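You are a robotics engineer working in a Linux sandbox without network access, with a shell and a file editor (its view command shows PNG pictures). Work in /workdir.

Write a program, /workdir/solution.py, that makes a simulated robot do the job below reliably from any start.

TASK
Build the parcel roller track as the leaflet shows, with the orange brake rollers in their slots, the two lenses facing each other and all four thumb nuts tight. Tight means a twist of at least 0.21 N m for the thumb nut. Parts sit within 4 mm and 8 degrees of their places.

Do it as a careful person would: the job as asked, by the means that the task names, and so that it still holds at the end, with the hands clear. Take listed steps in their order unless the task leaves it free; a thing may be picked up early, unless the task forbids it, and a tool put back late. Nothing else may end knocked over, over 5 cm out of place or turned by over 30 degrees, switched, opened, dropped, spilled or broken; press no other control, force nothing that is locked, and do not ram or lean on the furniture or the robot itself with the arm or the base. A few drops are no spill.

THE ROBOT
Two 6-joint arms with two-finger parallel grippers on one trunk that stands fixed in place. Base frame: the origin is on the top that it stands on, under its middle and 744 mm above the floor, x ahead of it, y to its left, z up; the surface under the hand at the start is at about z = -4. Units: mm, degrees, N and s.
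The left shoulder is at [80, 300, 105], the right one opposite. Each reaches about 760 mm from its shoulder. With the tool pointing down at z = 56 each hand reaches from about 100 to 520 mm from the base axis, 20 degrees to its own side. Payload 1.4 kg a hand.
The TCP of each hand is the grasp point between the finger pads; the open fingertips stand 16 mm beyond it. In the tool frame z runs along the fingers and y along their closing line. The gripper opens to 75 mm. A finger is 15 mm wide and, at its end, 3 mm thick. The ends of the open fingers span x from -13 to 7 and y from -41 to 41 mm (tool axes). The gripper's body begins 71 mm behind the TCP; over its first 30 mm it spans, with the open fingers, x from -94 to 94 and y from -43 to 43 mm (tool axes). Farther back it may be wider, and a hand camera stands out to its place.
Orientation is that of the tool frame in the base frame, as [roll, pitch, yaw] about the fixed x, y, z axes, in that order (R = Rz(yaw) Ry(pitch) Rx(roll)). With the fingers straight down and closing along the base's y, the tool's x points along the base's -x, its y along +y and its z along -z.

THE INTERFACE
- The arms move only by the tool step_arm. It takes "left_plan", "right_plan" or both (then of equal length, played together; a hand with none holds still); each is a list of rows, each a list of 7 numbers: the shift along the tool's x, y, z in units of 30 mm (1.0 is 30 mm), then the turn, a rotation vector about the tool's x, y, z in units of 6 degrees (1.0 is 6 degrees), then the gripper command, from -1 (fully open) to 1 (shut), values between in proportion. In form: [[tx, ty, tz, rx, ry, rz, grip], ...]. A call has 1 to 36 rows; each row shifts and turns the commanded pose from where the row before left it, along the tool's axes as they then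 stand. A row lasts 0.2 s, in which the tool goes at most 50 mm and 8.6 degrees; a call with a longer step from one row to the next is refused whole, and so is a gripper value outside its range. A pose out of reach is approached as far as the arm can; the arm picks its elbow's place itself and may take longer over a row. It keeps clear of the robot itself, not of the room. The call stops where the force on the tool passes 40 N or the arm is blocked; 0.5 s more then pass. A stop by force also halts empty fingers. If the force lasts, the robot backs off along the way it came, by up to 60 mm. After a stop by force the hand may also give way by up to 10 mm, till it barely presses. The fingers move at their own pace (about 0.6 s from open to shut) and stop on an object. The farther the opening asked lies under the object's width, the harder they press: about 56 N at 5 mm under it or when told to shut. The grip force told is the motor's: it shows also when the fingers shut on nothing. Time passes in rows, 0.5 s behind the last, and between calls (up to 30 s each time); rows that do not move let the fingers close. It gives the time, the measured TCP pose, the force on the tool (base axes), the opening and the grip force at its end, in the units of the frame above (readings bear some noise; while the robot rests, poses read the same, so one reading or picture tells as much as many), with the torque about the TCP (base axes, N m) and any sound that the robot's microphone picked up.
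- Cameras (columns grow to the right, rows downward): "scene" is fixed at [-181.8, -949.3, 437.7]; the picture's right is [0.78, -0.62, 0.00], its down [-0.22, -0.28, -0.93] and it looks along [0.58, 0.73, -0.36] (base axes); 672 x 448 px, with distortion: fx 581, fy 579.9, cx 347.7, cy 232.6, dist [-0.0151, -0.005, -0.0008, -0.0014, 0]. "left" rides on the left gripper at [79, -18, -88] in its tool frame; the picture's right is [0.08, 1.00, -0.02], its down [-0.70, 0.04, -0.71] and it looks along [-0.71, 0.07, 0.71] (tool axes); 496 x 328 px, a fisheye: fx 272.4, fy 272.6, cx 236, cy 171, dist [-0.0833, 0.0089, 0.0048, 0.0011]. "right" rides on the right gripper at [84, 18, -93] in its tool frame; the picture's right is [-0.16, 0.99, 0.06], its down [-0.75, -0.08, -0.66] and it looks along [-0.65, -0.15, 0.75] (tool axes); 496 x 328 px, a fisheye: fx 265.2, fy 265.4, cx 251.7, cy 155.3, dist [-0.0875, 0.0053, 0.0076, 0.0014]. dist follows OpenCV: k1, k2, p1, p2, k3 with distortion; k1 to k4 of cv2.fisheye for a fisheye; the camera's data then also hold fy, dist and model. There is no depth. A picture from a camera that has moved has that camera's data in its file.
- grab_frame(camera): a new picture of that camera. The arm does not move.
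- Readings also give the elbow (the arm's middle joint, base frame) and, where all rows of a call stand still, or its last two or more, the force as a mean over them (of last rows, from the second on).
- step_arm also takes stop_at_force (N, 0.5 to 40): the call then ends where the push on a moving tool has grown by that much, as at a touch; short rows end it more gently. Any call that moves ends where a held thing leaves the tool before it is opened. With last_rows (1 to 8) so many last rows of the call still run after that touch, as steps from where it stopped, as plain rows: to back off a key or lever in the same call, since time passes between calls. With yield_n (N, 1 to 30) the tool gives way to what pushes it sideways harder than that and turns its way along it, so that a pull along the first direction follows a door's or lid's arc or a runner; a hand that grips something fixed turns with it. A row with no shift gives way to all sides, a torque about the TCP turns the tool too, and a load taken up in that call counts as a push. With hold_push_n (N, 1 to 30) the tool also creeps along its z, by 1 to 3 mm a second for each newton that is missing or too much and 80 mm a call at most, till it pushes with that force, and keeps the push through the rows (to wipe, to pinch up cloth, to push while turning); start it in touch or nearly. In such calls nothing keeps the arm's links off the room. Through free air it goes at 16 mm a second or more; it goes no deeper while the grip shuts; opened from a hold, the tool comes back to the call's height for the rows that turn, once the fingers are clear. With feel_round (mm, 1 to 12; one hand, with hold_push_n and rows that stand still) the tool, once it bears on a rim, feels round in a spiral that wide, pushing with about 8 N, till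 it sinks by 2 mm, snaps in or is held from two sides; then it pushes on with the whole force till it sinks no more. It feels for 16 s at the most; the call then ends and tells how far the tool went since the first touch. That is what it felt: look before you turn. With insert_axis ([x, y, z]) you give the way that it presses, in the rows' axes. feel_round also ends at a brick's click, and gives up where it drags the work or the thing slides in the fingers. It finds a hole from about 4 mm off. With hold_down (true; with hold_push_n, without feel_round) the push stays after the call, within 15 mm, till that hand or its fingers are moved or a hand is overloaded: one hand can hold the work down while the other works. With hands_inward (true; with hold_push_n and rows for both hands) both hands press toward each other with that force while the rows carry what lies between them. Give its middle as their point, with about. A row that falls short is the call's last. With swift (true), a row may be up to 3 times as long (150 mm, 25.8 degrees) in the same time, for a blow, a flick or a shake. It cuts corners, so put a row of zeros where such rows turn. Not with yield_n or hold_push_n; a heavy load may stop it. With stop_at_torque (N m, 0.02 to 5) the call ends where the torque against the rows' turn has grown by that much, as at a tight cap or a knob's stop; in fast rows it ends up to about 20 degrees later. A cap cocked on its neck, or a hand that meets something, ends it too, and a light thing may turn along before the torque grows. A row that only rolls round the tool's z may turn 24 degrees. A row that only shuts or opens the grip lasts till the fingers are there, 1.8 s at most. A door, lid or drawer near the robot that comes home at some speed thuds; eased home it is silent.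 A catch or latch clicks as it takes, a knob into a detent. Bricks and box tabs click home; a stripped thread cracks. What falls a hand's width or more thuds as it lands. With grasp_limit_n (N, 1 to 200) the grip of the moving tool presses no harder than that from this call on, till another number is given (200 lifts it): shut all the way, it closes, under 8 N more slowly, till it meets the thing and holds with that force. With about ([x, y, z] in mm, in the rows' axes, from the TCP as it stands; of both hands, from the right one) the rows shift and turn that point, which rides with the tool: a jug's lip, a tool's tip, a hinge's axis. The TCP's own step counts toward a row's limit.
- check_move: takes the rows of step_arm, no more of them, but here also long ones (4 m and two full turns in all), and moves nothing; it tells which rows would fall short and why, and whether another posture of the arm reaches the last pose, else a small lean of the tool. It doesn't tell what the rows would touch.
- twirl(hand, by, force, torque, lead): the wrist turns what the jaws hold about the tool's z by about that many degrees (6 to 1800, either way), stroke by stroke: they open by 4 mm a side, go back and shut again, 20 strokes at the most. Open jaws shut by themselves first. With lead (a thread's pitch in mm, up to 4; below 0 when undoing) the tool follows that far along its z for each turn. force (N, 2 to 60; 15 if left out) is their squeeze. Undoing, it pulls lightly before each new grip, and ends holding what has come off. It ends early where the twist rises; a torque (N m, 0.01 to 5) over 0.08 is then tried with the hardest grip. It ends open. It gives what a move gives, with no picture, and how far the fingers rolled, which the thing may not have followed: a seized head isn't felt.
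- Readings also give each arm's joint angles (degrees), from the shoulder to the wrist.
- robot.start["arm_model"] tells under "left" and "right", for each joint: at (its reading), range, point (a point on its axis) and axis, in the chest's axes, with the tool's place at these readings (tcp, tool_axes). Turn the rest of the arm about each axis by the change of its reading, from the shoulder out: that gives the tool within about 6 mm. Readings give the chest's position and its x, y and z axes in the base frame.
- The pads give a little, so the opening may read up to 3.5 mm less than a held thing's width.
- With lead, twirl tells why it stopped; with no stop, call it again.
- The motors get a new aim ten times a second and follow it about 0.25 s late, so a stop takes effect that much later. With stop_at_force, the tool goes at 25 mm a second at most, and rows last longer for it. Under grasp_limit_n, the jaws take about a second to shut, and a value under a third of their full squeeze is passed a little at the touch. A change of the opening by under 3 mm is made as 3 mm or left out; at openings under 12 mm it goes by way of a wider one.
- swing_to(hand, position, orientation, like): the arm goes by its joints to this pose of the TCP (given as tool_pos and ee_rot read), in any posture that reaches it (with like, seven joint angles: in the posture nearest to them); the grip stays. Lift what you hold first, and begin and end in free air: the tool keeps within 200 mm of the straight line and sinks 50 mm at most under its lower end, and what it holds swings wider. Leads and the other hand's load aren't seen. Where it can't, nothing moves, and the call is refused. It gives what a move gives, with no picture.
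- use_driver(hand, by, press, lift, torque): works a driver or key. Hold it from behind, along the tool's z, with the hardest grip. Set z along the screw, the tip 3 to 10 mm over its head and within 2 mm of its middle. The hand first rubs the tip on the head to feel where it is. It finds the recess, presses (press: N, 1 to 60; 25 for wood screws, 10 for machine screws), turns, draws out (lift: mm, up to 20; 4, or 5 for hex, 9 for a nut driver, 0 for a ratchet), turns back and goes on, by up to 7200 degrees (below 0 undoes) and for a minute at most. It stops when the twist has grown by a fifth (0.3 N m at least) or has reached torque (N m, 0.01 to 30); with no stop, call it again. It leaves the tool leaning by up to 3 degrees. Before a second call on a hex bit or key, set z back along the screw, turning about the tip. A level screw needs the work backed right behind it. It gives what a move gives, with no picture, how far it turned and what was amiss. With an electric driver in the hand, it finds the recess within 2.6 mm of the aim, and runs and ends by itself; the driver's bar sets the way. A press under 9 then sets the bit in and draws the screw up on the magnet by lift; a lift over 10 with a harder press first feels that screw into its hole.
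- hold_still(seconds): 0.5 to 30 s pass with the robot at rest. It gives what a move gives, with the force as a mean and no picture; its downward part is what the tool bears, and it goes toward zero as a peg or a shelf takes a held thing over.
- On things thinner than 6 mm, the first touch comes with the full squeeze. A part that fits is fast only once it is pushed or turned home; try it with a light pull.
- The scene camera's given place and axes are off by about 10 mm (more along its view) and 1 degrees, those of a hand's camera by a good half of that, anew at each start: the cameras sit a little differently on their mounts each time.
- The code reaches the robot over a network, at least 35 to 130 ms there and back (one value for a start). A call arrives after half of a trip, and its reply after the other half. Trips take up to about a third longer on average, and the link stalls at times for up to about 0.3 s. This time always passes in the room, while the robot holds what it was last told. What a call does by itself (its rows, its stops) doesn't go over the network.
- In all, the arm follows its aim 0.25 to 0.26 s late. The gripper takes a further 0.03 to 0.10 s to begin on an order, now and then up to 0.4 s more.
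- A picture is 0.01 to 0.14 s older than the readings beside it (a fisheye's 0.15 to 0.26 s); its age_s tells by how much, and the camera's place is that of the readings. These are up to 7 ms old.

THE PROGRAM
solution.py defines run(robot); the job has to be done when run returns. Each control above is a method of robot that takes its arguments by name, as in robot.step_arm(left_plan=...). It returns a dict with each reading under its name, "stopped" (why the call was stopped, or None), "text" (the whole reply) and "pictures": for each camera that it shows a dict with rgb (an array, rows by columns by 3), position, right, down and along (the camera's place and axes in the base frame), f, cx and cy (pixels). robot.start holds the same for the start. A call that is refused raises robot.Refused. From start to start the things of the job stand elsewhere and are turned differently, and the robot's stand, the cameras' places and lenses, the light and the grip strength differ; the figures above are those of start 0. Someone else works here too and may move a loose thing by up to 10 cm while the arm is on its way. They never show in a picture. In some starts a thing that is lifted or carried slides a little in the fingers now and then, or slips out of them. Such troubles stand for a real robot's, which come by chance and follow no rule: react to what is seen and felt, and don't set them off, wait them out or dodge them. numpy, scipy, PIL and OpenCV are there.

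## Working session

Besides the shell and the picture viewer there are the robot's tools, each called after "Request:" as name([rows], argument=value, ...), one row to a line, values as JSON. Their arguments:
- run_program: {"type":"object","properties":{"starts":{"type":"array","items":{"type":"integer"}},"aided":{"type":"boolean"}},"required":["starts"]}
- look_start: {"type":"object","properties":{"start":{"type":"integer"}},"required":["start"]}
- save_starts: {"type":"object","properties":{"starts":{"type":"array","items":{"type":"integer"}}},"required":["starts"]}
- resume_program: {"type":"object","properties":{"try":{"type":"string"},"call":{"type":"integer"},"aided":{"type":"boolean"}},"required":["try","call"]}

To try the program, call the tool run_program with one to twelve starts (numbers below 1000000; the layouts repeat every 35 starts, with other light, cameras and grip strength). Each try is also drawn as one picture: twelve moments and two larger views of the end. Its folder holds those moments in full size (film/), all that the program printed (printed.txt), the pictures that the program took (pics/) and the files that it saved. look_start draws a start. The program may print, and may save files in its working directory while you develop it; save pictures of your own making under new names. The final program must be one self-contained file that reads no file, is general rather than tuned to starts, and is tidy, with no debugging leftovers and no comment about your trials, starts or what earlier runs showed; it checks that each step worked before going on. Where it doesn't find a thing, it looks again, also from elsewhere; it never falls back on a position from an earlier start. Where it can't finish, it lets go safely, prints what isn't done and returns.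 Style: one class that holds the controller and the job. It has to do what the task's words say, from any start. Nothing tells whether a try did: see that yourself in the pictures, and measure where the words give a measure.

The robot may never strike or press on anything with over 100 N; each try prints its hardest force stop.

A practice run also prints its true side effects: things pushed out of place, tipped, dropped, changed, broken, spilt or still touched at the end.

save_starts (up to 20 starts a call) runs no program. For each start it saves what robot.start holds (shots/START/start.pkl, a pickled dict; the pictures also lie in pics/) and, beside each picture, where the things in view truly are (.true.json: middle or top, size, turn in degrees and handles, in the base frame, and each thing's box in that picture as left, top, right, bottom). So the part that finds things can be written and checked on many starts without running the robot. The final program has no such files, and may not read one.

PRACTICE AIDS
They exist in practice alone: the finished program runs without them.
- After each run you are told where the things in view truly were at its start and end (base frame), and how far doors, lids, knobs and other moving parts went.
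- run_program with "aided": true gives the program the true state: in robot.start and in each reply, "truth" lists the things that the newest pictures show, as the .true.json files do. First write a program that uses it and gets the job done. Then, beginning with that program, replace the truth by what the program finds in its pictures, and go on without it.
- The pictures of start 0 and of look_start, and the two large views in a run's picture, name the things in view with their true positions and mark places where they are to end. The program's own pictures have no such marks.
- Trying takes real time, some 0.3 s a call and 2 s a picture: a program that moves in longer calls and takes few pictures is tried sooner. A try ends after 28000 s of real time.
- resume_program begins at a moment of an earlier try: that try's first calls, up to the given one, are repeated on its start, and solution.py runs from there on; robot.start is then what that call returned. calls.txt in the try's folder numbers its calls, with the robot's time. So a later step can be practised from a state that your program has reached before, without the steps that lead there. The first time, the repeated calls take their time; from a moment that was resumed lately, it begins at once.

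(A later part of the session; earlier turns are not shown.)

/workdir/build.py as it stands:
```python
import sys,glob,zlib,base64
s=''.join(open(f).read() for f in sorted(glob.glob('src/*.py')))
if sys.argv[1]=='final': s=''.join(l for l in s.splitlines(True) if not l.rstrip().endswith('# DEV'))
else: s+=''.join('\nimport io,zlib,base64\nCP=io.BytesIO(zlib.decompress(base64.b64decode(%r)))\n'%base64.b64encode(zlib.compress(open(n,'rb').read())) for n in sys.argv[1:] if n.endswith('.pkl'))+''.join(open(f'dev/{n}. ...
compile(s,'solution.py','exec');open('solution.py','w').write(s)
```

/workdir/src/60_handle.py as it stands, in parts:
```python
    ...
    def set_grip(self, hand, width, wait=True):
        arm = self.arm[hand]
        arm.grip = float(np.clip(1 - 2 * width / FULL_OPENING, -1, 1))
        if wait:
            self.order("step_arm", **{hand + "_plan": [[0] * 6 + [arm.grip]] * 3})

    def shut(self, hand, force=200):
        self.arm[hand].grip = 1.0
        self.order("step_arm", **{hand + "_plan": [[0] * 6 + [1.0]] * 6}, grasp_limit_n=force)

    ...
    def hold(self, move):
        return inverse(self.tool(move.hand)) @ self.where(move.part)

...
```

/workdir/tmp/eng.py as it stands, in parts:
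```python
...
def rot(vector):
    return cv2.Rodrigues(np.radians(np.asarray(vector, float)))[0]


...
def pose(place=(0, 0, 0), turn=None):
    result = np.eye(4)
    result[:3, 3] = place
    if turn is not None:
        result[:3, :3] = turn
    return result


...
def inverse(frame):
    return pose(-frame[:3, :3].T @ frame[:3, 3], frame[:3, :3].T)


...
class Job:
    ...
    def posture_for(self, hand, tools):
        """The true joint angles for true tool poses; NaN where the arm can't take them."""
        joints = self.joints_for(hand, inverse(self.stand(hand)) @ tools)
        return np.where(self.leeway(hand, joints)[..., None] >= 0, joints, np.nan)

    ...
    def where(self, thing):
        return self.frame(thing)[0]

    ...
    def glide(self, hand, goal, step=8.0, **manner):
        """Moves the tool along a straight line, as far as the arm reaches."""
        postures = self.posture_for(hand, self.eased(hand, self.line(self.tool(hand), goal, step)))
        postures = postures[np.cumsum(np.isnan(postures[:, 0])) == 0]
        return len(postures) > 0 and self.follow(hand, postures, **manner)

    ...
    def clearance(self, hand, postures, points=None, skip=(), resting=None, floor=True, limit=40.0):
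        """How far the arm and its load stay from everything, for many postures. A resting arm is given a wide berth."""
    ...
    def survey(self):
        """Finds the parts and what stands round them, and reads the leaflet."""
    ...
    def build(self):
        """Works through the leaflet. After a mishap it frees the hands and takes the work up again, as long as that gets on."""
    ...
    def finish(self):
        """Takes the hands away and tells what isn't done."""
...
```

```bash
cd /workdir; cut -c1-150 runs/039_start162/say.txt | head -22; OMP_NUM_THREADS=1 python3 exp/ov.py 039_start162 3 1 33-52;  python3 build.py part u_roller runs/031_start132/cp_0174_rail.pkl
```

```text
0 == bar right 7.69 [ 0.  0. -1.] [-0.   0.  23.2] [ 527.67 -274.07] to [  0. -69.] True t 886.9
12 at grip 0.76 [-4.92 -1.36 -7.85  0.02  1.04 -0.1 ]
20 at grip 0.67 [-4.26  0.08 -6.51 -0.48  0.42 -0.01]
26 at grip 0.75 [ 0.68 -0.18  0.71 -0.78 -0.27 -0.04]
27 width 19.6 18.28
27 TROUBLE the bar lies on its side
36 at grip 0.83 [-0.28  0.03  1.1   0.03 -0.25 -0.06]
37 width 19.7 20.32
39 held 0.75 [ 2.24  0.56  1.72  0.05 -0.59  0.17]
39 == pass bar left 8.23 [ 0.31  0.   -0.95] [-3.09  0.   22.72] (np.float64(27.503775147898736), np.float64(25.40025476976573), 335) [ 83.85 -20.11 1
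41 meet [-28.   -34.96 114.06  58.71  49.86   4.07] [40.]
45 offered 0.78 [ 1.26 -4.84 -2.12  0.15 -1.57 -2.08]
47 offered 0.89 [ 3.47 -5.36 -4.28  0.12 -0.46 -2.48]
52 at grip 0.68 [ 5.56 -5.23 -2.78 -0.26 -0.59 -2.48] [-0.56  0.28 -0.67  0.94 -1.37  0.91]
53 width 18.1 18.28
60 hover [-1.9  1.9 62.3 -6.1  2.3 64.3] sd 1.3 sh [0.99 0.51] [ 0.3  0.2  0.5 -0.2 -0.9 -0.5] [ 0.   0.2 -0.1] [-1.5, 0.9, 0.4]
62 near [ 0.3 -0.4 43.4  0.1 -0.4 44.1] sd 1.4 sh [0.95 0.53] [ 0.2  0.2  0.5 -0.2 -0.9 -0.4] [ 0.   0.2 -0.1] [0.2, -0.7, -0.6]
65 watch2 [-1.1 -3.6 46.9  1.  -3.8 43.6] sd 0.7 sh [0.7  0.36] [ 3.8  0.3  2.3  0.2 -0.2 -0.1] [ 0.  -0.4  0.1] [0.0, -0.3, 0.5]
70 set [ 0.2 -0.4 39.   0.1 -0.4 39.4] sd 0.8 sh [0.68 0.37] [ 3.4  0.8  2.1  0.9 -0.2 -0.1] [ 0.1 -0.8 -0.1] [-1.9, 1.0, 0.4]
71 in [ 0.2  0.  35.3  0.2  0.  32.5] sd 0.9 sh [0.68 0.37] [ 3.4  0.8  2.1  0.9 -0.2 -0.1] [ 0.1 -0.8 -0.1] [-0.6, -0.8, -0.5]
74 sunk29 [ 1.  -0.3 28.6  1.5 -0.4 29.8] sd 0.5 sh [0.53 0.35] [ 3.3  1.2  1.5  1.1 -0.1 -0.1] [ 0.1 -1.2 -0.3] [0.2, 0.0, 0.5]
77 sunk20 [ 0.6 -0.8 18.1 -0.3 -0.7 17.1] sd 0.5 sh [0.67 0.35] [ 3.5  1.2  1.6  1.2 -0.1 -0.1] [ 0.1 -1.1 -0.4] [-0.5, 0.4, 0.5]
```

View /workdir/tmp/a.png

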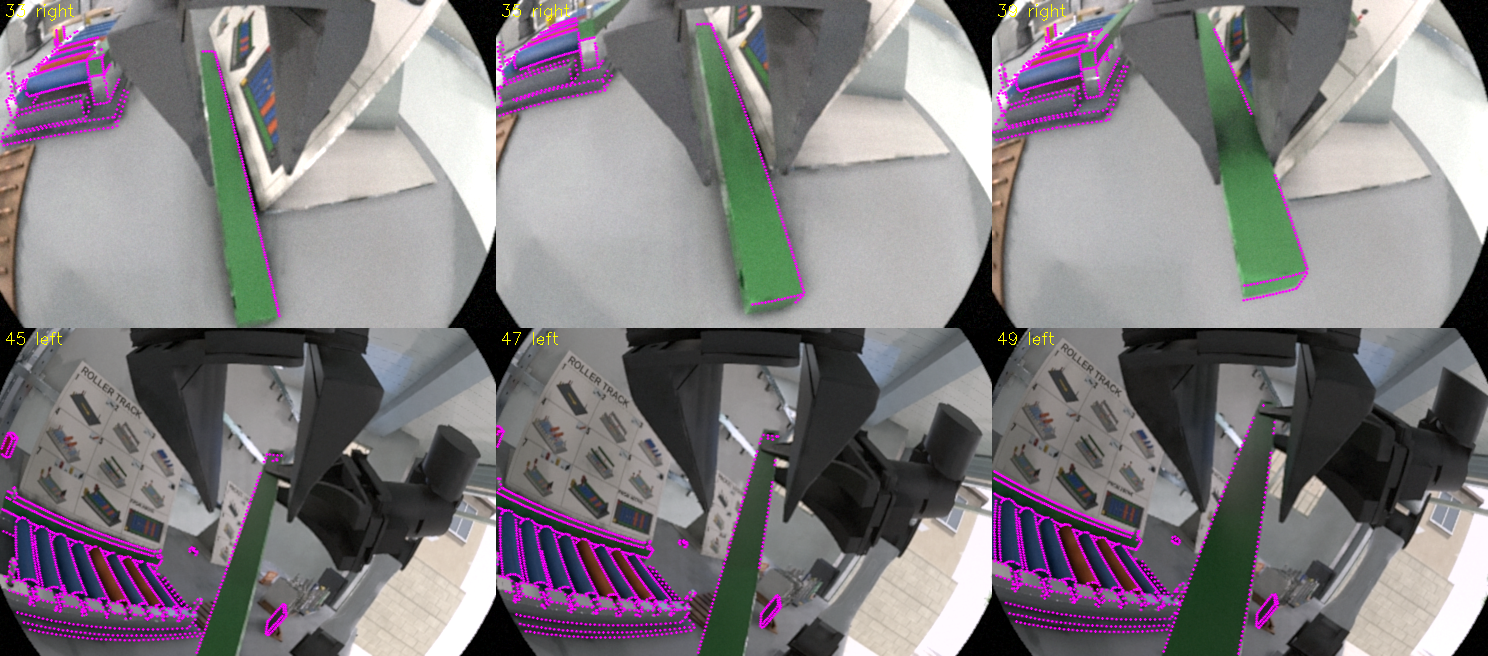

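Request:
resume_program(try="031_start132", call=174, aided=true)

```text
start 132: the program ran to its end; ended at 480 s after 69 calls; force stops 0; side effects: none; picture: runs/040_start132/film.png
truly, at the start (base frame, mm): track base middle [292.0, 161.0, 31.0], turned -77.0 degrees; slotted rail middle [414.0, 392.0, 7.0], turned -84.0 degrees; guide bar middle [468.0, 360.0, 1.0], turned -80.0 degrees; slotted rail middle [473.0, -74.0, 7.0], turned -74.0 degrees; guide bar middle [525.0, -46.0, 1.0], turned -69.0 degrees; roller middle [240.0, 596.0, 10.0], turned -73.0 degrees; roller middle [354.0, -259.0, 10.0], turned -77.0 degrees; roller middle [274.0, 486.0, 10.0], turned -73.0 degrees; roller middle [316.0, -91.0, 10.0], turned -77.0 degrees; brake roller middle [290.0, 431.0, 10.0], turned -73.0 degrees; roller middle [341.0, -203.0, 10.0], turned -77.0 degrees; brake roller middle [257.0, 541.0, 10.0], turned -73.0 degrees; roller middle [329.0, -147.0, 10.0], turned -77.0 degrees; end stop middle [384.0, -348.0, 34.0], turned 95.0 degrees; light sensor middle [503.0, 605.0, 15.0], turned 21.0 degrees; reflector middle [408.0, 670.0, 15.0], turned -57.0 degrees
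truly, at the end (base frame, mm): track base middle [292.0, 161.0, 31.0], turned -77.0 degrees; slotted rail middle [358.0, 176.0, 20.0], turned 103.0 degrees; guide bar middle [468.0, 360.0, 1.0], turned -80.0 degrees; slotted rail middle [226.0, 145.0, 20.0], turned -77.0 degrees; guide bar middle [525.0, -46.0, 1.0], turned -69.0 degrees; roller middle [240.0, 596.0, 10.0], turned -73.0 degrees; roller middle [354.0, -259.0, 10.0], turned -77.0 degrees; roller middle [274.0, 486.0, 10.0], turned -73.0 degrees; roller middle [316.0, -91.0, 10.0], turned -77.0 degrees; brake roller middle [290.0, 431.0, 10.0], turned -73.0 degrees; roller middle [341.0, -203.0, 10.0], turned -77.0 degrees; brake roller middle [257.0, 541.0, 10.0], turned -73.0 degrees; roller middle [329.0, -147.0, 10.0], turned -77.0 degrees; end stop middle [384.0, -348.0, 34.0], turned 95.0 degrees; light sensor middle [503.0, 605.0, 15.0], turned 21.0 degrees; reflector middle [408.0, 670.0, 15.0], turned -57.0 degrees
Not done: roller, roller, roller, roller, roller, roller, brake, brake, bar, bar, nut, nut, nut, nut, reflector, sensor, stop
```

```bash
cd /workdir; grep -E "find|offered|at grip|width|held|meet" runs/040_start132/say.txt | cut -c1-130; cat > dev/topple.py <<'E'
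def main(j):
    place = Job.place; j.survey(); j.steps = [j.steps[0], j.steps[3]]; hit = set(); R = np.random.default_rng(int(j.size * 1e4))
    def place2(self, move):
        n = sum(s.done for s in sum(self.steps, []))
        if n not in hit:
            hit.add(n); h = move.hand; F = self.where(move.part); H = self.hold(move); F[2, 3] = self.bench + 22
            for s in R.permutation([-1, 1]):
                T = F @ pose(turn=rot([s * (36 if move.part.kind == 'rail' else 50), 0, 0])) @ inverse(H); q = self.posture_for(h, T)
                if np.isfinite(q[0]) and self.clearance(h, q[None])[0] > 6:
                    self.glide(h, T); self.set_grip(h, 44); self.glide(h, T @ pose([0, 0, -45])); print(len(self.robot.log), 'TIPPED', move.part.kind); self.shut(h); break
        place(self, move)
    Job.place = place2
    j.build(); j.finish()
E
python3 build.py topple
```

```text
11 find [('fallen rail', 0.59), ('rail', 0.03)]
18 at grip 0.79 [ 0.13 -0.12  0.27 -0.15 -0.26 -0.25]
19 width 33.2 33.47
21 held 0.82 [ 2.05 -0.03  0.24  0.1  -0.26 -0.3 ]
23 meet [ 44.43  -0.12  86.16  52.06 -35.13  11.49] [38.42]
27 offered 0.7 [-1.08 -0.27  1.45 -0.    0.17 -0.78]
29 offered 0.64 [-1.13 -0.51  1.24 -0.18  0.23 -0.78]
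35 at grip 0.6 [-1.27 -0.56  1.06 -0.26  0.2  -0.7 ] [ 1.2   0.55  0.22  0.39 -0.53  0.39]
36 width 17.6 17.74
```

Request:
run_program(starts=[146,148,153,157,158,161], aided=true)

```text
start 146: the program ran to its end; ended at 1164 s after 640 calls; force stops 0; side effects: none; picture: runs/041_start146/film.png
truly, at the start (base frame, mm): track base middle [262.0, -3.0, 35.0], turned -93.0 degrees; slotted rail middle [458.0, 189.0, 13.0], turned -91.0 degrees; guide bar middle [508.0, 275.0, 7.0], turned -91.0 degrees; slotted rail middle [435.0, -170.0, 13.0], turned -88.0 degrees; guide bar middle [517.0, -375.0, 7.0], turned 89.0 degrees; roller middle [307.0, 429.0, 16.0], turned -78.0 degrees; roller middle [293.0, -403.0, 16.0], turned -98.0 degrees; roller middle [331.0, 322.0, 16.0], turned -78.0 degrees; roller middle [315.0, -241.0, 16.0], turned -98.0 degrees; brake roller middle [342.0, 269.0, 16.0], turned -78.0 degrees; roller middle [300.0, -349.0, 16.0], turned -98.0 degrees; brake roller middle [319.0, 375.0, 16.0], turned -78.0 degrees; roller middle [307.0, -295.0, 16.0], turned -98.0 degrees; end stop middle [347.0, -474.0, 38.0], turned -101.0 degrees; light sensor middle [582.0, 229.0, 21.0], turned 10.0 degrees; reflector middle [161.0, 264.0, 21.0], turned -121.0 degrees
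truly, at the end (base frame, mm): track base middle [262.0, -3.0, 35.0], turned -93.0 degrees; slotted rail middle [197.0, 0.0, 25.0], turned -93.0 degrees; guide bar middle [197.0, 1.0, 51.0], turned 87.0 degrees; slotted rail middle [327.0, -6.0, 25.0], turned -93.0 degrees; guide bar middle [327.0, -7.0, 51.0], turned -93.0 degrees; roller middle [307.0, 429.0, 16.0], turned -78.0 degrees; roller middle [293.0, -403.0, 16.0], turned -98.0 degrees; roller middle [331.0, 322.0, 16.0], turned -78.0 degrees; roller middle [315.0, -241.0, 16.0], turned -98.0 degrees; brake roller middle [342.0, 269.0, 16.0], turned -78.0 degrees; roller middle [300.0, -349.0, 16.0], turned -98.0 degrees; brake roller middle [319.0, 375.0, 16.0], turned -78.0 degrees; roller middle [307.0, -295.0, 16.0], turned -98.0 degrees; end stop middle [347.0, -474.0, 38.0], turned -101.0 degrees; light sensor middle [582.0, 229.0, 21.0], turned 10.0 degrees; reflector middle [161.0, 264.0, 21.0], turned -121.0 degrees
131 TIPPED rail
Mishap: the rail isn't where it should be
280 TIPPED rail
Mishap: the rail isn't where it should be
340 TIPPED bar
Mishap: the bar isn't where it should be
Mishap: the bar isn't where it should be
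507 TIPPED bar
Mishap: the bar isn't where it should be
The track is built.

start 148: the program ran to its end; ended at 583 s after 306 calls; force stops 0; side effects: none; picture: runs/041_start148/film.png
truly, at the start (base frame, mm): track base middle [294.0, -50.0, 38.0], turned -98.0 degrees; slotted rail middle [462.0, 183.0, 13.0], turned -94.0 degrees; guide bar middle [529.0, 227.0, 6.0], turned -101.0 degrees; slotted rail middle [407.0, -273.0, 13.0], turned -103.0 degrees; guide bar middle [457.0, -296.0, 6.0], turned -99.0 degrees; roller middle [313.0, 405.0, 16.0], turned -100.0 degrees; roller middle [235.0, -480.0, 16.0], turned -98.0 degrees; roller middle [291.0, 284.0, 16.0], turned -100.0 degrees; roller middle [260.0, -298.0, 16.0], turned -98.0 degrees; brake roller middle [280.0, 224.0, 16.0], turned -100.0 degrees; roller middle [243.0, -419.0, 16.0], turned -98.0 degrees; brake roller middle [302.0, 345.0, 16.0], turned -100.0 degrees; roller middle [251.0, -359.0, 16.0], turned -98.0 degrees; end stop middle [85.0, -542.0, 41.0], turned 65.0 degrees; light sensor middle [629.0, 262.0, 22.0], turned 180.0 degrees; reflector middle [249.0, 471.0, 22.0], turned 132.0 degrees
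truly, at the end (base frame, mm): track base middle [294.0, -50.0, 38.0], turned -98.0 degrees; slotted rail middle [221.0, -39.0, 27.0], turned -98.0 degrees; guide bar middle [222.0, -40.0, 55.0], turned -98.0 degrees; slotted rail middle [366.0, -61.0, 27.0], turned -98.0 degrees; guide bar middle [366.0, -60.0, 55.0], turned -98.0 degrees; roller middle [313.0, 405.0, 16.0], turned -100.0 degrees; roller middle [235.0, -480.0, 16.0], turned -98.0 degrees; roller middle [291.0, 284.0, 16.0], turned -100.0 degrees; roller middle [260.0, -298.0, 16.0], turned -98.0 degrees; brake roller middle [280.0, 224.0, 16.0], turned -100.0 degrees; roller middle [243.0, -419.0, 16.0], turned -98.0 degrees; brake roller middle [302.0, 345.0, 16.0], turned -100.0 degrees; roller middle [251.0, -359.0, 16.0], turned -98.0 degrees; end stop middle [85.0, -542.0, 41.0], turned 65.0 degrees; light sensor middle [629.0, 262.0, 22.0], turned 180.0 degrees; reflector middle [249.0, 471.0, 22.0], turned 132.0 degrees
256 TIPPED bar
Mishap: the bar isn't where it should be
The track is built.

start 153: the program ran to its end; ended at 1183 s after 636 calls; force stops 0; side effects: none; picture: runs/041_start153/film.png
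truly, at the start (base frame, mm): track base middle [233.0, 183.0, 31.0], turned -89.0 degrees; slotted rail middle [411.0, 403.0, 8.0], turned -94.0 degrees; guide bar middle [474.0, 455.0, 1.0], turned -99.0 degrees; slotted rail middle [440.0, -54.0, 8.0], turned -84.0 degrees; guide bar middle [491.0, -49.0, 1.0], turned -89.0 degrees; roller middle [228.0, 616.0, 11.0], turned -118.0 degrees; roller middle [329.0, -255.0, 11.0], turned -89.0 degrees; roller middle [174.0, 513.0, 11.0], turned -118.0 degrees; roller middle [326.0, -81.0, 11.0], turned -89.0 degrees; brake roller middle [147.0, 461.0, 11.0], turned -118.0 degrees; roller middle [328.0, -197.0, 11.0], turned -89.0 degrees; brake roller middle [201.0, 564.0, 11.0], turned -118.0 degrees; roller middle [327.0, -139.0, 11.0], turned -89.0 degrees; end stop middle [215.0, -343.0, 34.0], turned 75.0 degrees; light sensor middle [329.0, 633.0, 16.0], turned 41.0 degrees; reflector middle [193.0, 707.0, 16.0], turned 68.0 degrees
truly, at the end (base frame, mm): track base middle [233.0, 183.0, 31.0], turned -89.0 degrees; slotted rail middle [163.0, 183.0, 21.0], turned 91.0 degrees; guide bar middle [302.0, 185.0, 48.0], turned 91.0 degrees; slotted rail middle [302.0, 183.0, 21.0], turned -90.0 degrees; guide bar middle [164.0, 182.0, 48.0], turned -89.0 degrees; roller middle [228.0, 616.0, 11.0], turned -118.0 degrees; roller middle [329.0, -255.0, 11.0], turned -89.0 degrees; roller middle [174.0, 513.0, 11.0], turned -118.0 degrees; roller middle [326.0, -81.0, 11.0], turned -89.0 degrees; brake roller middle [147.0, 461.0, 11.0], turned -118.0 degrees; roller middle [328.0, -197.0, 11.0], turned -89.0 degrees; brake roller middle [201.0, 564.0, 11.0], turned -118.0 degrees; roller middle [327.0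, -139.0, 11.0], turned -89.0 degrees; end stop middle [215.0, -343.0, 34.0], turned 75.0 degrees; light sensor middle [329.0, 633.0, 16.0], turned 41.0 degrees; reflector middle [193.0, 707.0, 16.0], turned 68.0 degrees
130 TIPPED rail
Mishap: the rail isn't where it should be
204 TIPPED rail
Mishap: the rail isn't where it should be
356 TIPPED bar
Mishap: the bar isn't where it should be
575 TIPPED bar
Mishap: the bar isn't where it should be
The track is built.

start 157: the program ran to its end; ended at 513 s after 274 calls; force stops 0; side effects: none; picture: runs/041_start157/film.png
truly, at the start (base frame, mm): track base middle [326.0, 74.0, 38.0], turned -82.0 degrees; slotted rail middle [428.0, 276.0, 12.0], turned 103.0 degrees; guide bar middle [485.0, 340.0, 5.0], turned -76.0 degrees; slotted rail middle [488.0, -121.0, 12.0], turned -88.0 degrees; guide bar middle [562.0, -155.0, 5.0], turned -86.0 degrees; roller middle [269.0, 507.0, 16.0], turned -82.0 degrees; roller middle [384.0, -358.0, 15.0], turned -82.0 degrees; roller middle [285.0, 383.0, 16.0], turned -82.0 degrees; roller middle [359.0, -172.0, 15.0], turned -82.0 degrees; brake roller middle [293.0, 321.0, 16.0], turned -82.0 degrees; roller middle [376.0, -296.0, 15.0], turned -82.0 degrees; brake roller middle [277.0, 445.0, 16.0], turned -82.0 degrees; roller middle [368.0, -234.0, 15.0], turned -82.0 degrees; end stop middle [500.0, -427.0, 41.0], turned 122.0 degrees; light sensor middle [105.0, 410.0, 21.0], turned 9.0 degrees; reflector middle [586.0, 462.0, 21.0], turned -140.0 degrees
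truly, at the end (base frame, mm): track base middle [326.0, 74.0, 38.0], turned -82.0 degrees; slotted rail middle [401.0, 83.0, 26.0], turned 98.0 degrees; guide bar middle [400.0, 82.0, 56.0], turned -82.0 degrees; slotted rail middle [252.0, 64.0, 26.0], turned -82.0 degrees; guide bar middle [253.0, 65.0, 56.0], turned -83.0 degrees; roller middle [269.0, 507.0, 16.0], turned -82.0 degrees; roller middle [384.0, -358.0, 15.0], turned -82.0 degrees; roller middle [285.0, 383.0, 16.0], turned -82.0 degrees; roller middle [359.0, -172.0, 15.0], turned -82.0 degrees; brake roller middle [293.0, 321.0, 16.0], turned -82.0 degrees; roller middle [376.0, -296.0, 15.0], turned -82.0 degrees; brake roller middle [277.0, 445.0, 16.0], turned -82.0 degrees; roller middle [368.0, -234.0, 15.0], turned -82.0 degrees; end stop middle [500.0, -427.0, 41.0], turned 122.0 degrees; light sensor middle [105.0, 410.0, 21.0], turned 9.0 degrees; reflector middle [586.0, 462.0, 21.0], turned -140.0 degrees
The track is built.

start 158: the program ran to its end; ended at 857 s after 464 calls; force stops 0; side effects: none; picture: runs/041_start158/film.png
truly, at the start (base frame, mm): track base middle [264.0, 256.0, 34.0], turned -81.0 degrees; slotted rail middle [370.0, 513.0, 9.0], turned -88.0 degrees; guide bar middle [447.0, 468.0, 1.0], turned -79.0 degrees; slotted rail middle [436.0, 112.0, 9.0], turned -81.0 degrees; guide bar middle [506.0, 28.0, 1.0], turned -79.0 degrees; roller middle [192.0, 687.0, 12.0], turned -81.0 degrees; roller middle [335.0, -172.0, 12.0], turned -81.0 degrees; roller middle [212.0, 564.0, 12.0], turned -81.0 degrees; roller middle [304.0, 13.0, 12.0], turned -81.0 degrees; brake roller middle [222.0, 503.0, 12.0], turned -81.0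 degrees; roller middle [325.0, -113.0, 12.0], turned -81.0 degrees; brake roller middle [202.0, 626.0, 12.0], turned -81.0 degrees; roller middle [315.0, -51.0, 12.0], turned -81.0 degrees; end stop middle [353.0, -236.0, 37.0], turned 116.0 degrees; light sensor middle [53.0, 518.0, 17.0], turned 75.0 degrees; reflector middle [290.0, 744.0, 17.0], turned 159.0 degrees
truly, at the end (base frame, mm): track base middle [264.0, 256.0, 34.0], turned -81.0 degrees; slotted rail middle [191.0, 245.0, 23.0], turned 100.0 degrees; guide bar middle [190.0, 243.0, 52.0], turned 99.0 degrees; slotted rail middle [336.0, 268.0, 23.0], turned -81.0 degrees; guide bar middle [336.0, 269.0, 52.0], turned -81.0 degrees; roller middle [192.0, 687.0, 12.0], turned -81.0 degrees; roller middle [335.0, -172.0, 12.0], turned -81.0 degrees; roller middle [212.0, 565.0, 12.0], turned -81.0 degrees; roller middle [304.0, 13.0, 12.0], turned -81.0 degrees; brake roller middle [222.0, 503.0, 12.0], turned -81.0 degrees; roller middle [325.0, -113.0, 12.0], turned -81.0 degrees; brake roller middle [202.0, 626.0, 12.0], turned -81.0 degrees; roller middle [315.0, -52.0, 12.0], turned -81.0 degrees; end stop middle [353.0, -236.0, 37.0], turned 116.0 degrees; light sensor middle [53.0, 518.0, 17.0], turned 75.0 degrees; reflector middle [290.0, 744.0, 17.0], turned 159.0 degrees
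175 TIPPED rail
Mishap: the rail isn't where it should be
329 TIPPED bar
Mishap: the bar isn't where it should be
413 TIPPED bar
Mishap: the bar isn't where it should be
The track is built.

start 161: the program ran to its end; ended at 551 s after 312 calls; force stops 0; side effects: none; picture: runs/041_start161/film.png
truly, at the start (base frame, mm): track base middle [300.0, 55.0, 43.0], turned -90.0 degrees; slotted rail middle [436.0, 310.0, 18.0], turned -83.0 degrees; guide bar middle [501.0, 299.0, 11.0], turned -89.0 degrees; slotted rail middle [428.0, -164.0, 18.0], turned -91.0 degrees; guide bar middle [499.0, -107.0, 11.0], turned -80.0 degrees; roller middle [305.0, 533.0, 21.0], turned -89.0 degrees; roller middle [298.0, -378.0, 21.0], turned -90.0 degrees; roller middle [307.0, 409.0, 21.0], turned -89.0 degrees; roller middle [299.0, -196.0, 21.0], turned -90.0 degrees; brake roller middle [308.0, 348.0, 21.0], turned -89.0 degrees; roller middle [298.0, -319.0, 21.0], turned -90.0 degrees; brake roller middle [306.0, 471.0, 21.0], turned -89.0 degrees; roller middle [298.0, -257.0, 21.0], turned -90.0 degrees; end stop middle [175.0, -443.0, 46.0], turned 69.0 degrees; light sensor middle [205.0, 308.0, 26.0], turned 68.0 degrees; reflector middle [575.0, 386.0, 26.0], turned 175.0 degrees
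truly, at the end (base frame, mm): track base middle [300.0, 55.0, 43.0], turned -90.0 degrees; slotted rail middle [374.0, 55.0, 32.0], turned -90.0 degrees; guide bar middle [372.0, 54.0, 60.0], turned -90.0 degrees; slotted rail middle [226.0, 57.0, 32.0], turned -90.0 degrees; guide bar middle [227.0, 55.0, 60.0], turned -90.0 degrees; roller middle [305.0, 533.0, 21.0], turned -89.0 degrees; roller middle [298.0, -378.0, 21.0], turned -90.0 degrees; roller middle [307.0, 409.0, 21.0], turned -89.0 degrees; roller middle [299.0, -196.0, 21.0], turned -90.0 degrees; brake roller middle [308.0, 348.0, 21.0], turned -89.0 degrees; roller middle [298.0, -319.0, 21.0], turned -90.0 degrees; brake roller middle [306.0, 471.0, 21.0], turned -89.0 degrees; roller middle [298.0, -257.0, 21.0], turned -90.0 degrees; end stop middle [175.0, -443.0, 46.0], turned 69.0 degrees; light sensor middle [205.0, 308.0, 26.0], turned 68.0 degrees; reflector middle [575.0, 386.0, 26.0], turned 175.0 degrees
The track is built.
```

```bash
cd /workdir; for s in 146 148 153 158; do echo == $s; awk '$1>125' runs/041_start$s/say.txt | grep -E "find|== pass|offered|TROUBLE|after|meet the" | cut -c1-64 | sed 's/\[[^(]*$//' | tr '\n' '|'; echo; done; OMP_NUM_THREADS=1 RAW=1 python3 exp/ov.py 041_start146 3 1 133-146 342-354; cp tmp/a.png tmp/b.png;  OMP_NUM_THREADS=1 RAW=1 python3 exp/ov.py 041_start153 3 1 206-218 358-370; python3 -c "
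import cv2,numpy as np
a,b=cv2.imread('tmp/a.png'),cv2.imread('tmp/b.png');cv2.imwrite('tmp/a.png',np.vstack([b,a]))"
```

```text
== 146
133 TROUBLE the rail isn't where it should be|142 find [('rail', 0.12), ('rail', 0.09)]|224 find [('rail', 0.4), ('fallen rail', 0.18)]|264 after 0 0.81 |282 TROUBLE the rail isn't where it should be|291 find [('rail', 0.46), ('fallen rail', 0.18)]|325 after 0 0.83 |342 TROUBLE the bar isn't where it should be|351 find [('bar', 0.25)]|394 after 0 0.91 |400 TROUBLE the bar isn't where it should be|411 find |494 find [('bar', 0.56)]|510 TROUBLE the bar isn't where it should be|519 find [('bar', 0.0)]|601 find [('bar', 0.54)]|636 after 0 0.94 |
== 148
159 after 0 0.8 |197 after 0 0.8 |238 after 0 0.98 |258 TROUBLE the bar isn't where it should be|269 find [('bar', 0.31), ('bar', 0.18)]|304 after 0 0.84 |
== 153
133 TROUBLE the rail isn't where it should be|142 find [('rail', 0.34), ('rail', 0.11)]|186 after 0 0.72 |206 TROUBLE the rail isn't where it should be|215 find [('rail', 0.17), ('fallen rail', 0.05)]|298 find [('rail', 0.38), ('fallen rail', 0.23)]|340 after 0 0.76 |359 TROUBLE the bar isn't where it should be|368 find [('bar', 0.0)]|451 find [('bar', 0.48), ('bar', 0.0)]|559 after 3 0.99 |577 TROUBLE the bar isn't where it should be|588 find [('bar', 0.3), ('bar', 0.0)]|632 after 0 0.97 |
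== 158
159 after 0 0.83 |178 TROUBLE the rail isn't where it should be|187 find [('rail', 0.15), ('fallen rail', 0.06)]|269 find [('rail', 0.38), ('fallen rail', 0.11)]|312 after 0 0.82 |332 TROUBLE the bar isn't where it should be|341 find [('bar', 0.23), ('bar', 0.12)]|395 after 1 0.9 |415 TROUBLE the bar isn't where it should be|424 find [('bar', 0.37)]|460 after 0 0.82 |
```

View /workdir/tmp/a.png

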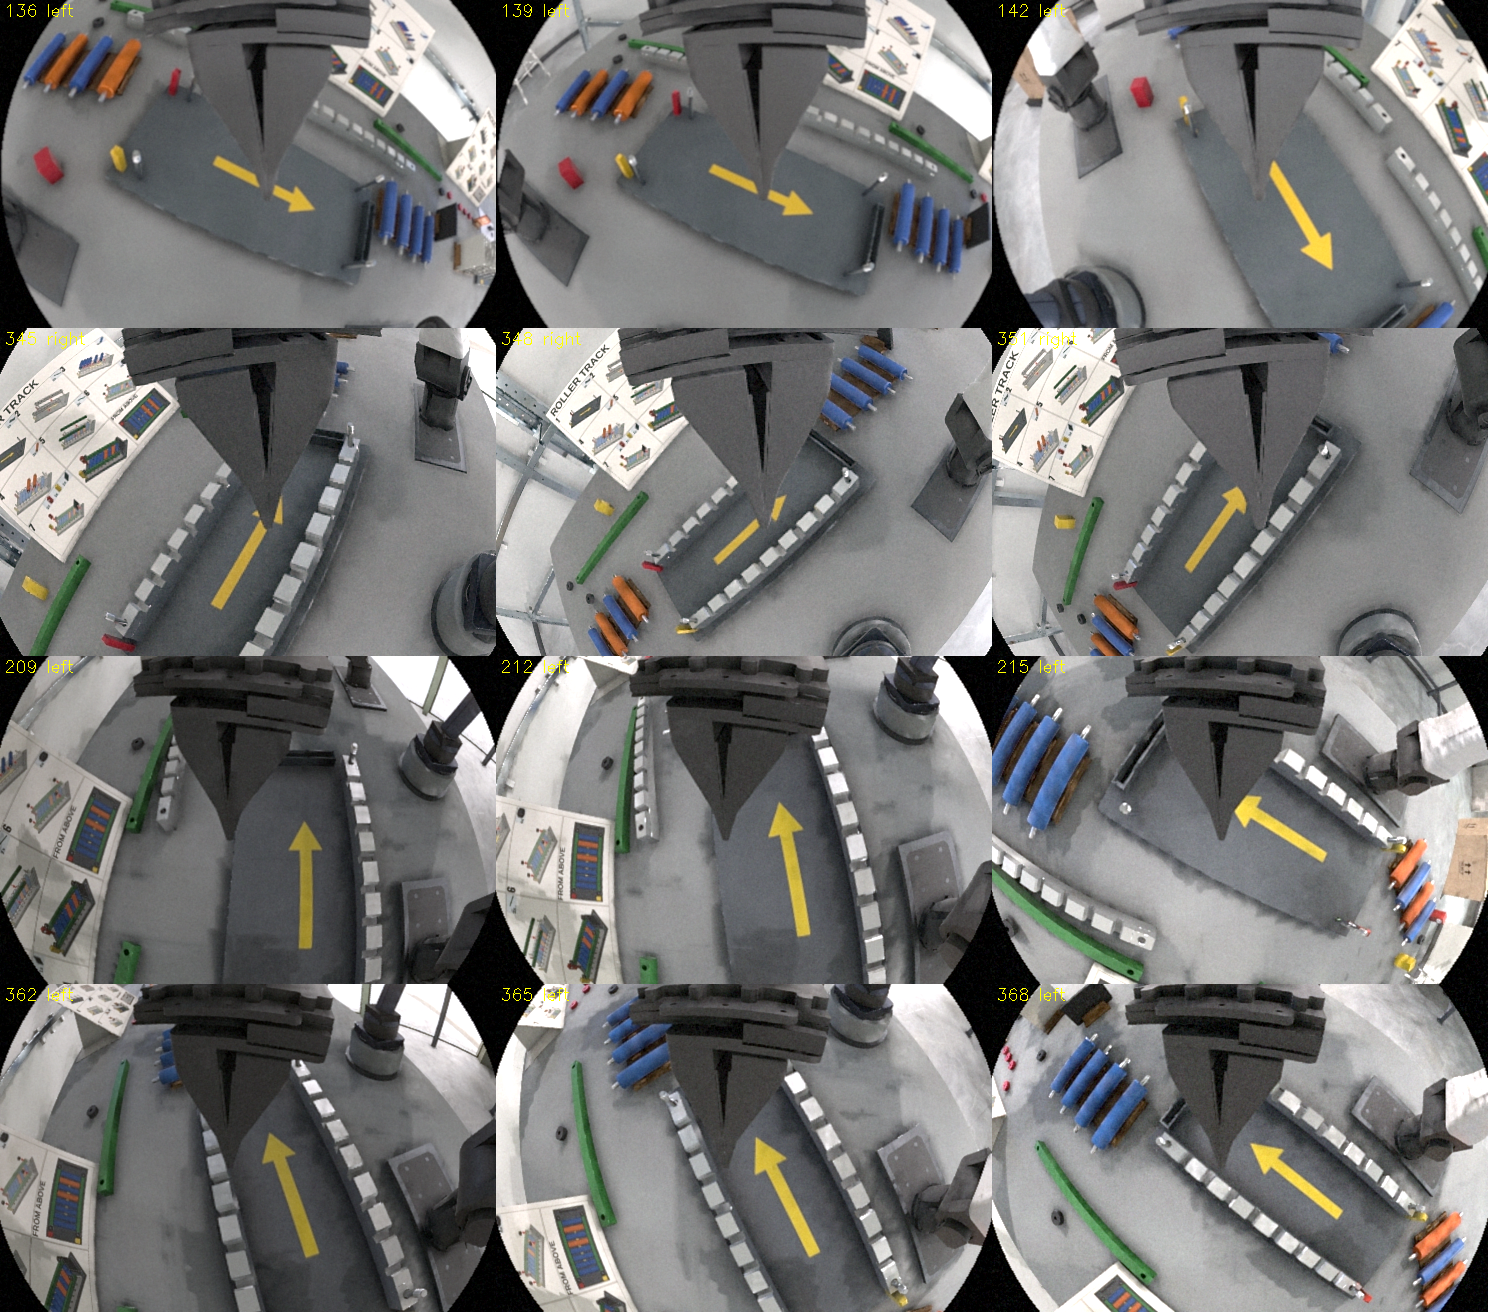

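```bash
cd /workdir; ls; ls src; wc -l src/*; cp -r src tmp/src_v7; cat build.py; ls runs | tail -30
```

```text
build.py
dev
exp
old
pics
runs
shots
solution.py
src
start0
tmp
tools
00_head.py
05_init.py
10_model.py
20_vision.py
30_motion.py
40_survey.py
50_plan.py
60_handle.py
70_job.py
90_run.py
   271 src/00_head.py
    31 src/05_init.py
   174 src/10_model.py
   309 src/20_vision.py
   203 src/30_motion.py
   350 src/40_survey.py
   158 src/50_plan.py
   433 src/60_handle.py
    75 src/70_job.py
     8 src/90_run.py
  2012 total
import sys,glob,zlib,base64
s=''.join(open(f).read() for f in sorted(glob.glob('src/*.py')))
if sys.argv[1]=='final': s=''.join(l for l in s.splitlines(True) if not l.rstrip().endswith('# DEV'))
else: s+=''.join('\nimport io,zlib,base64\nCP=io.BytesIO(zlib.decompress(base64.b64decode(%r)))\n'%base64.b64encode(zlib.compress(open(n,'rb').read())) for n in sys.argv[1:] if n.endswith('.pkl'))+''.join(open(f'dev/{n}.py').read() for n in ['common']+sys.argv[1:] if not n.endswith('.pkl'))
compile(s,'solution.py','exec');open('solution.py','w').write(s)
035_start145
035_start150
035_start154
035_start155
035_start156
035_start159
035_start163
036_start142
037_start146
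037_start147
037_start148
037_start149
037_start151
037_start152
037_start153
037_start157
037_start158
037_start160
037_start161
037_start162
038_start0
038_start157
039_start162
040_start132
041_start146
041_start148
041_start153
041_start157
041_start158
041_start161
```

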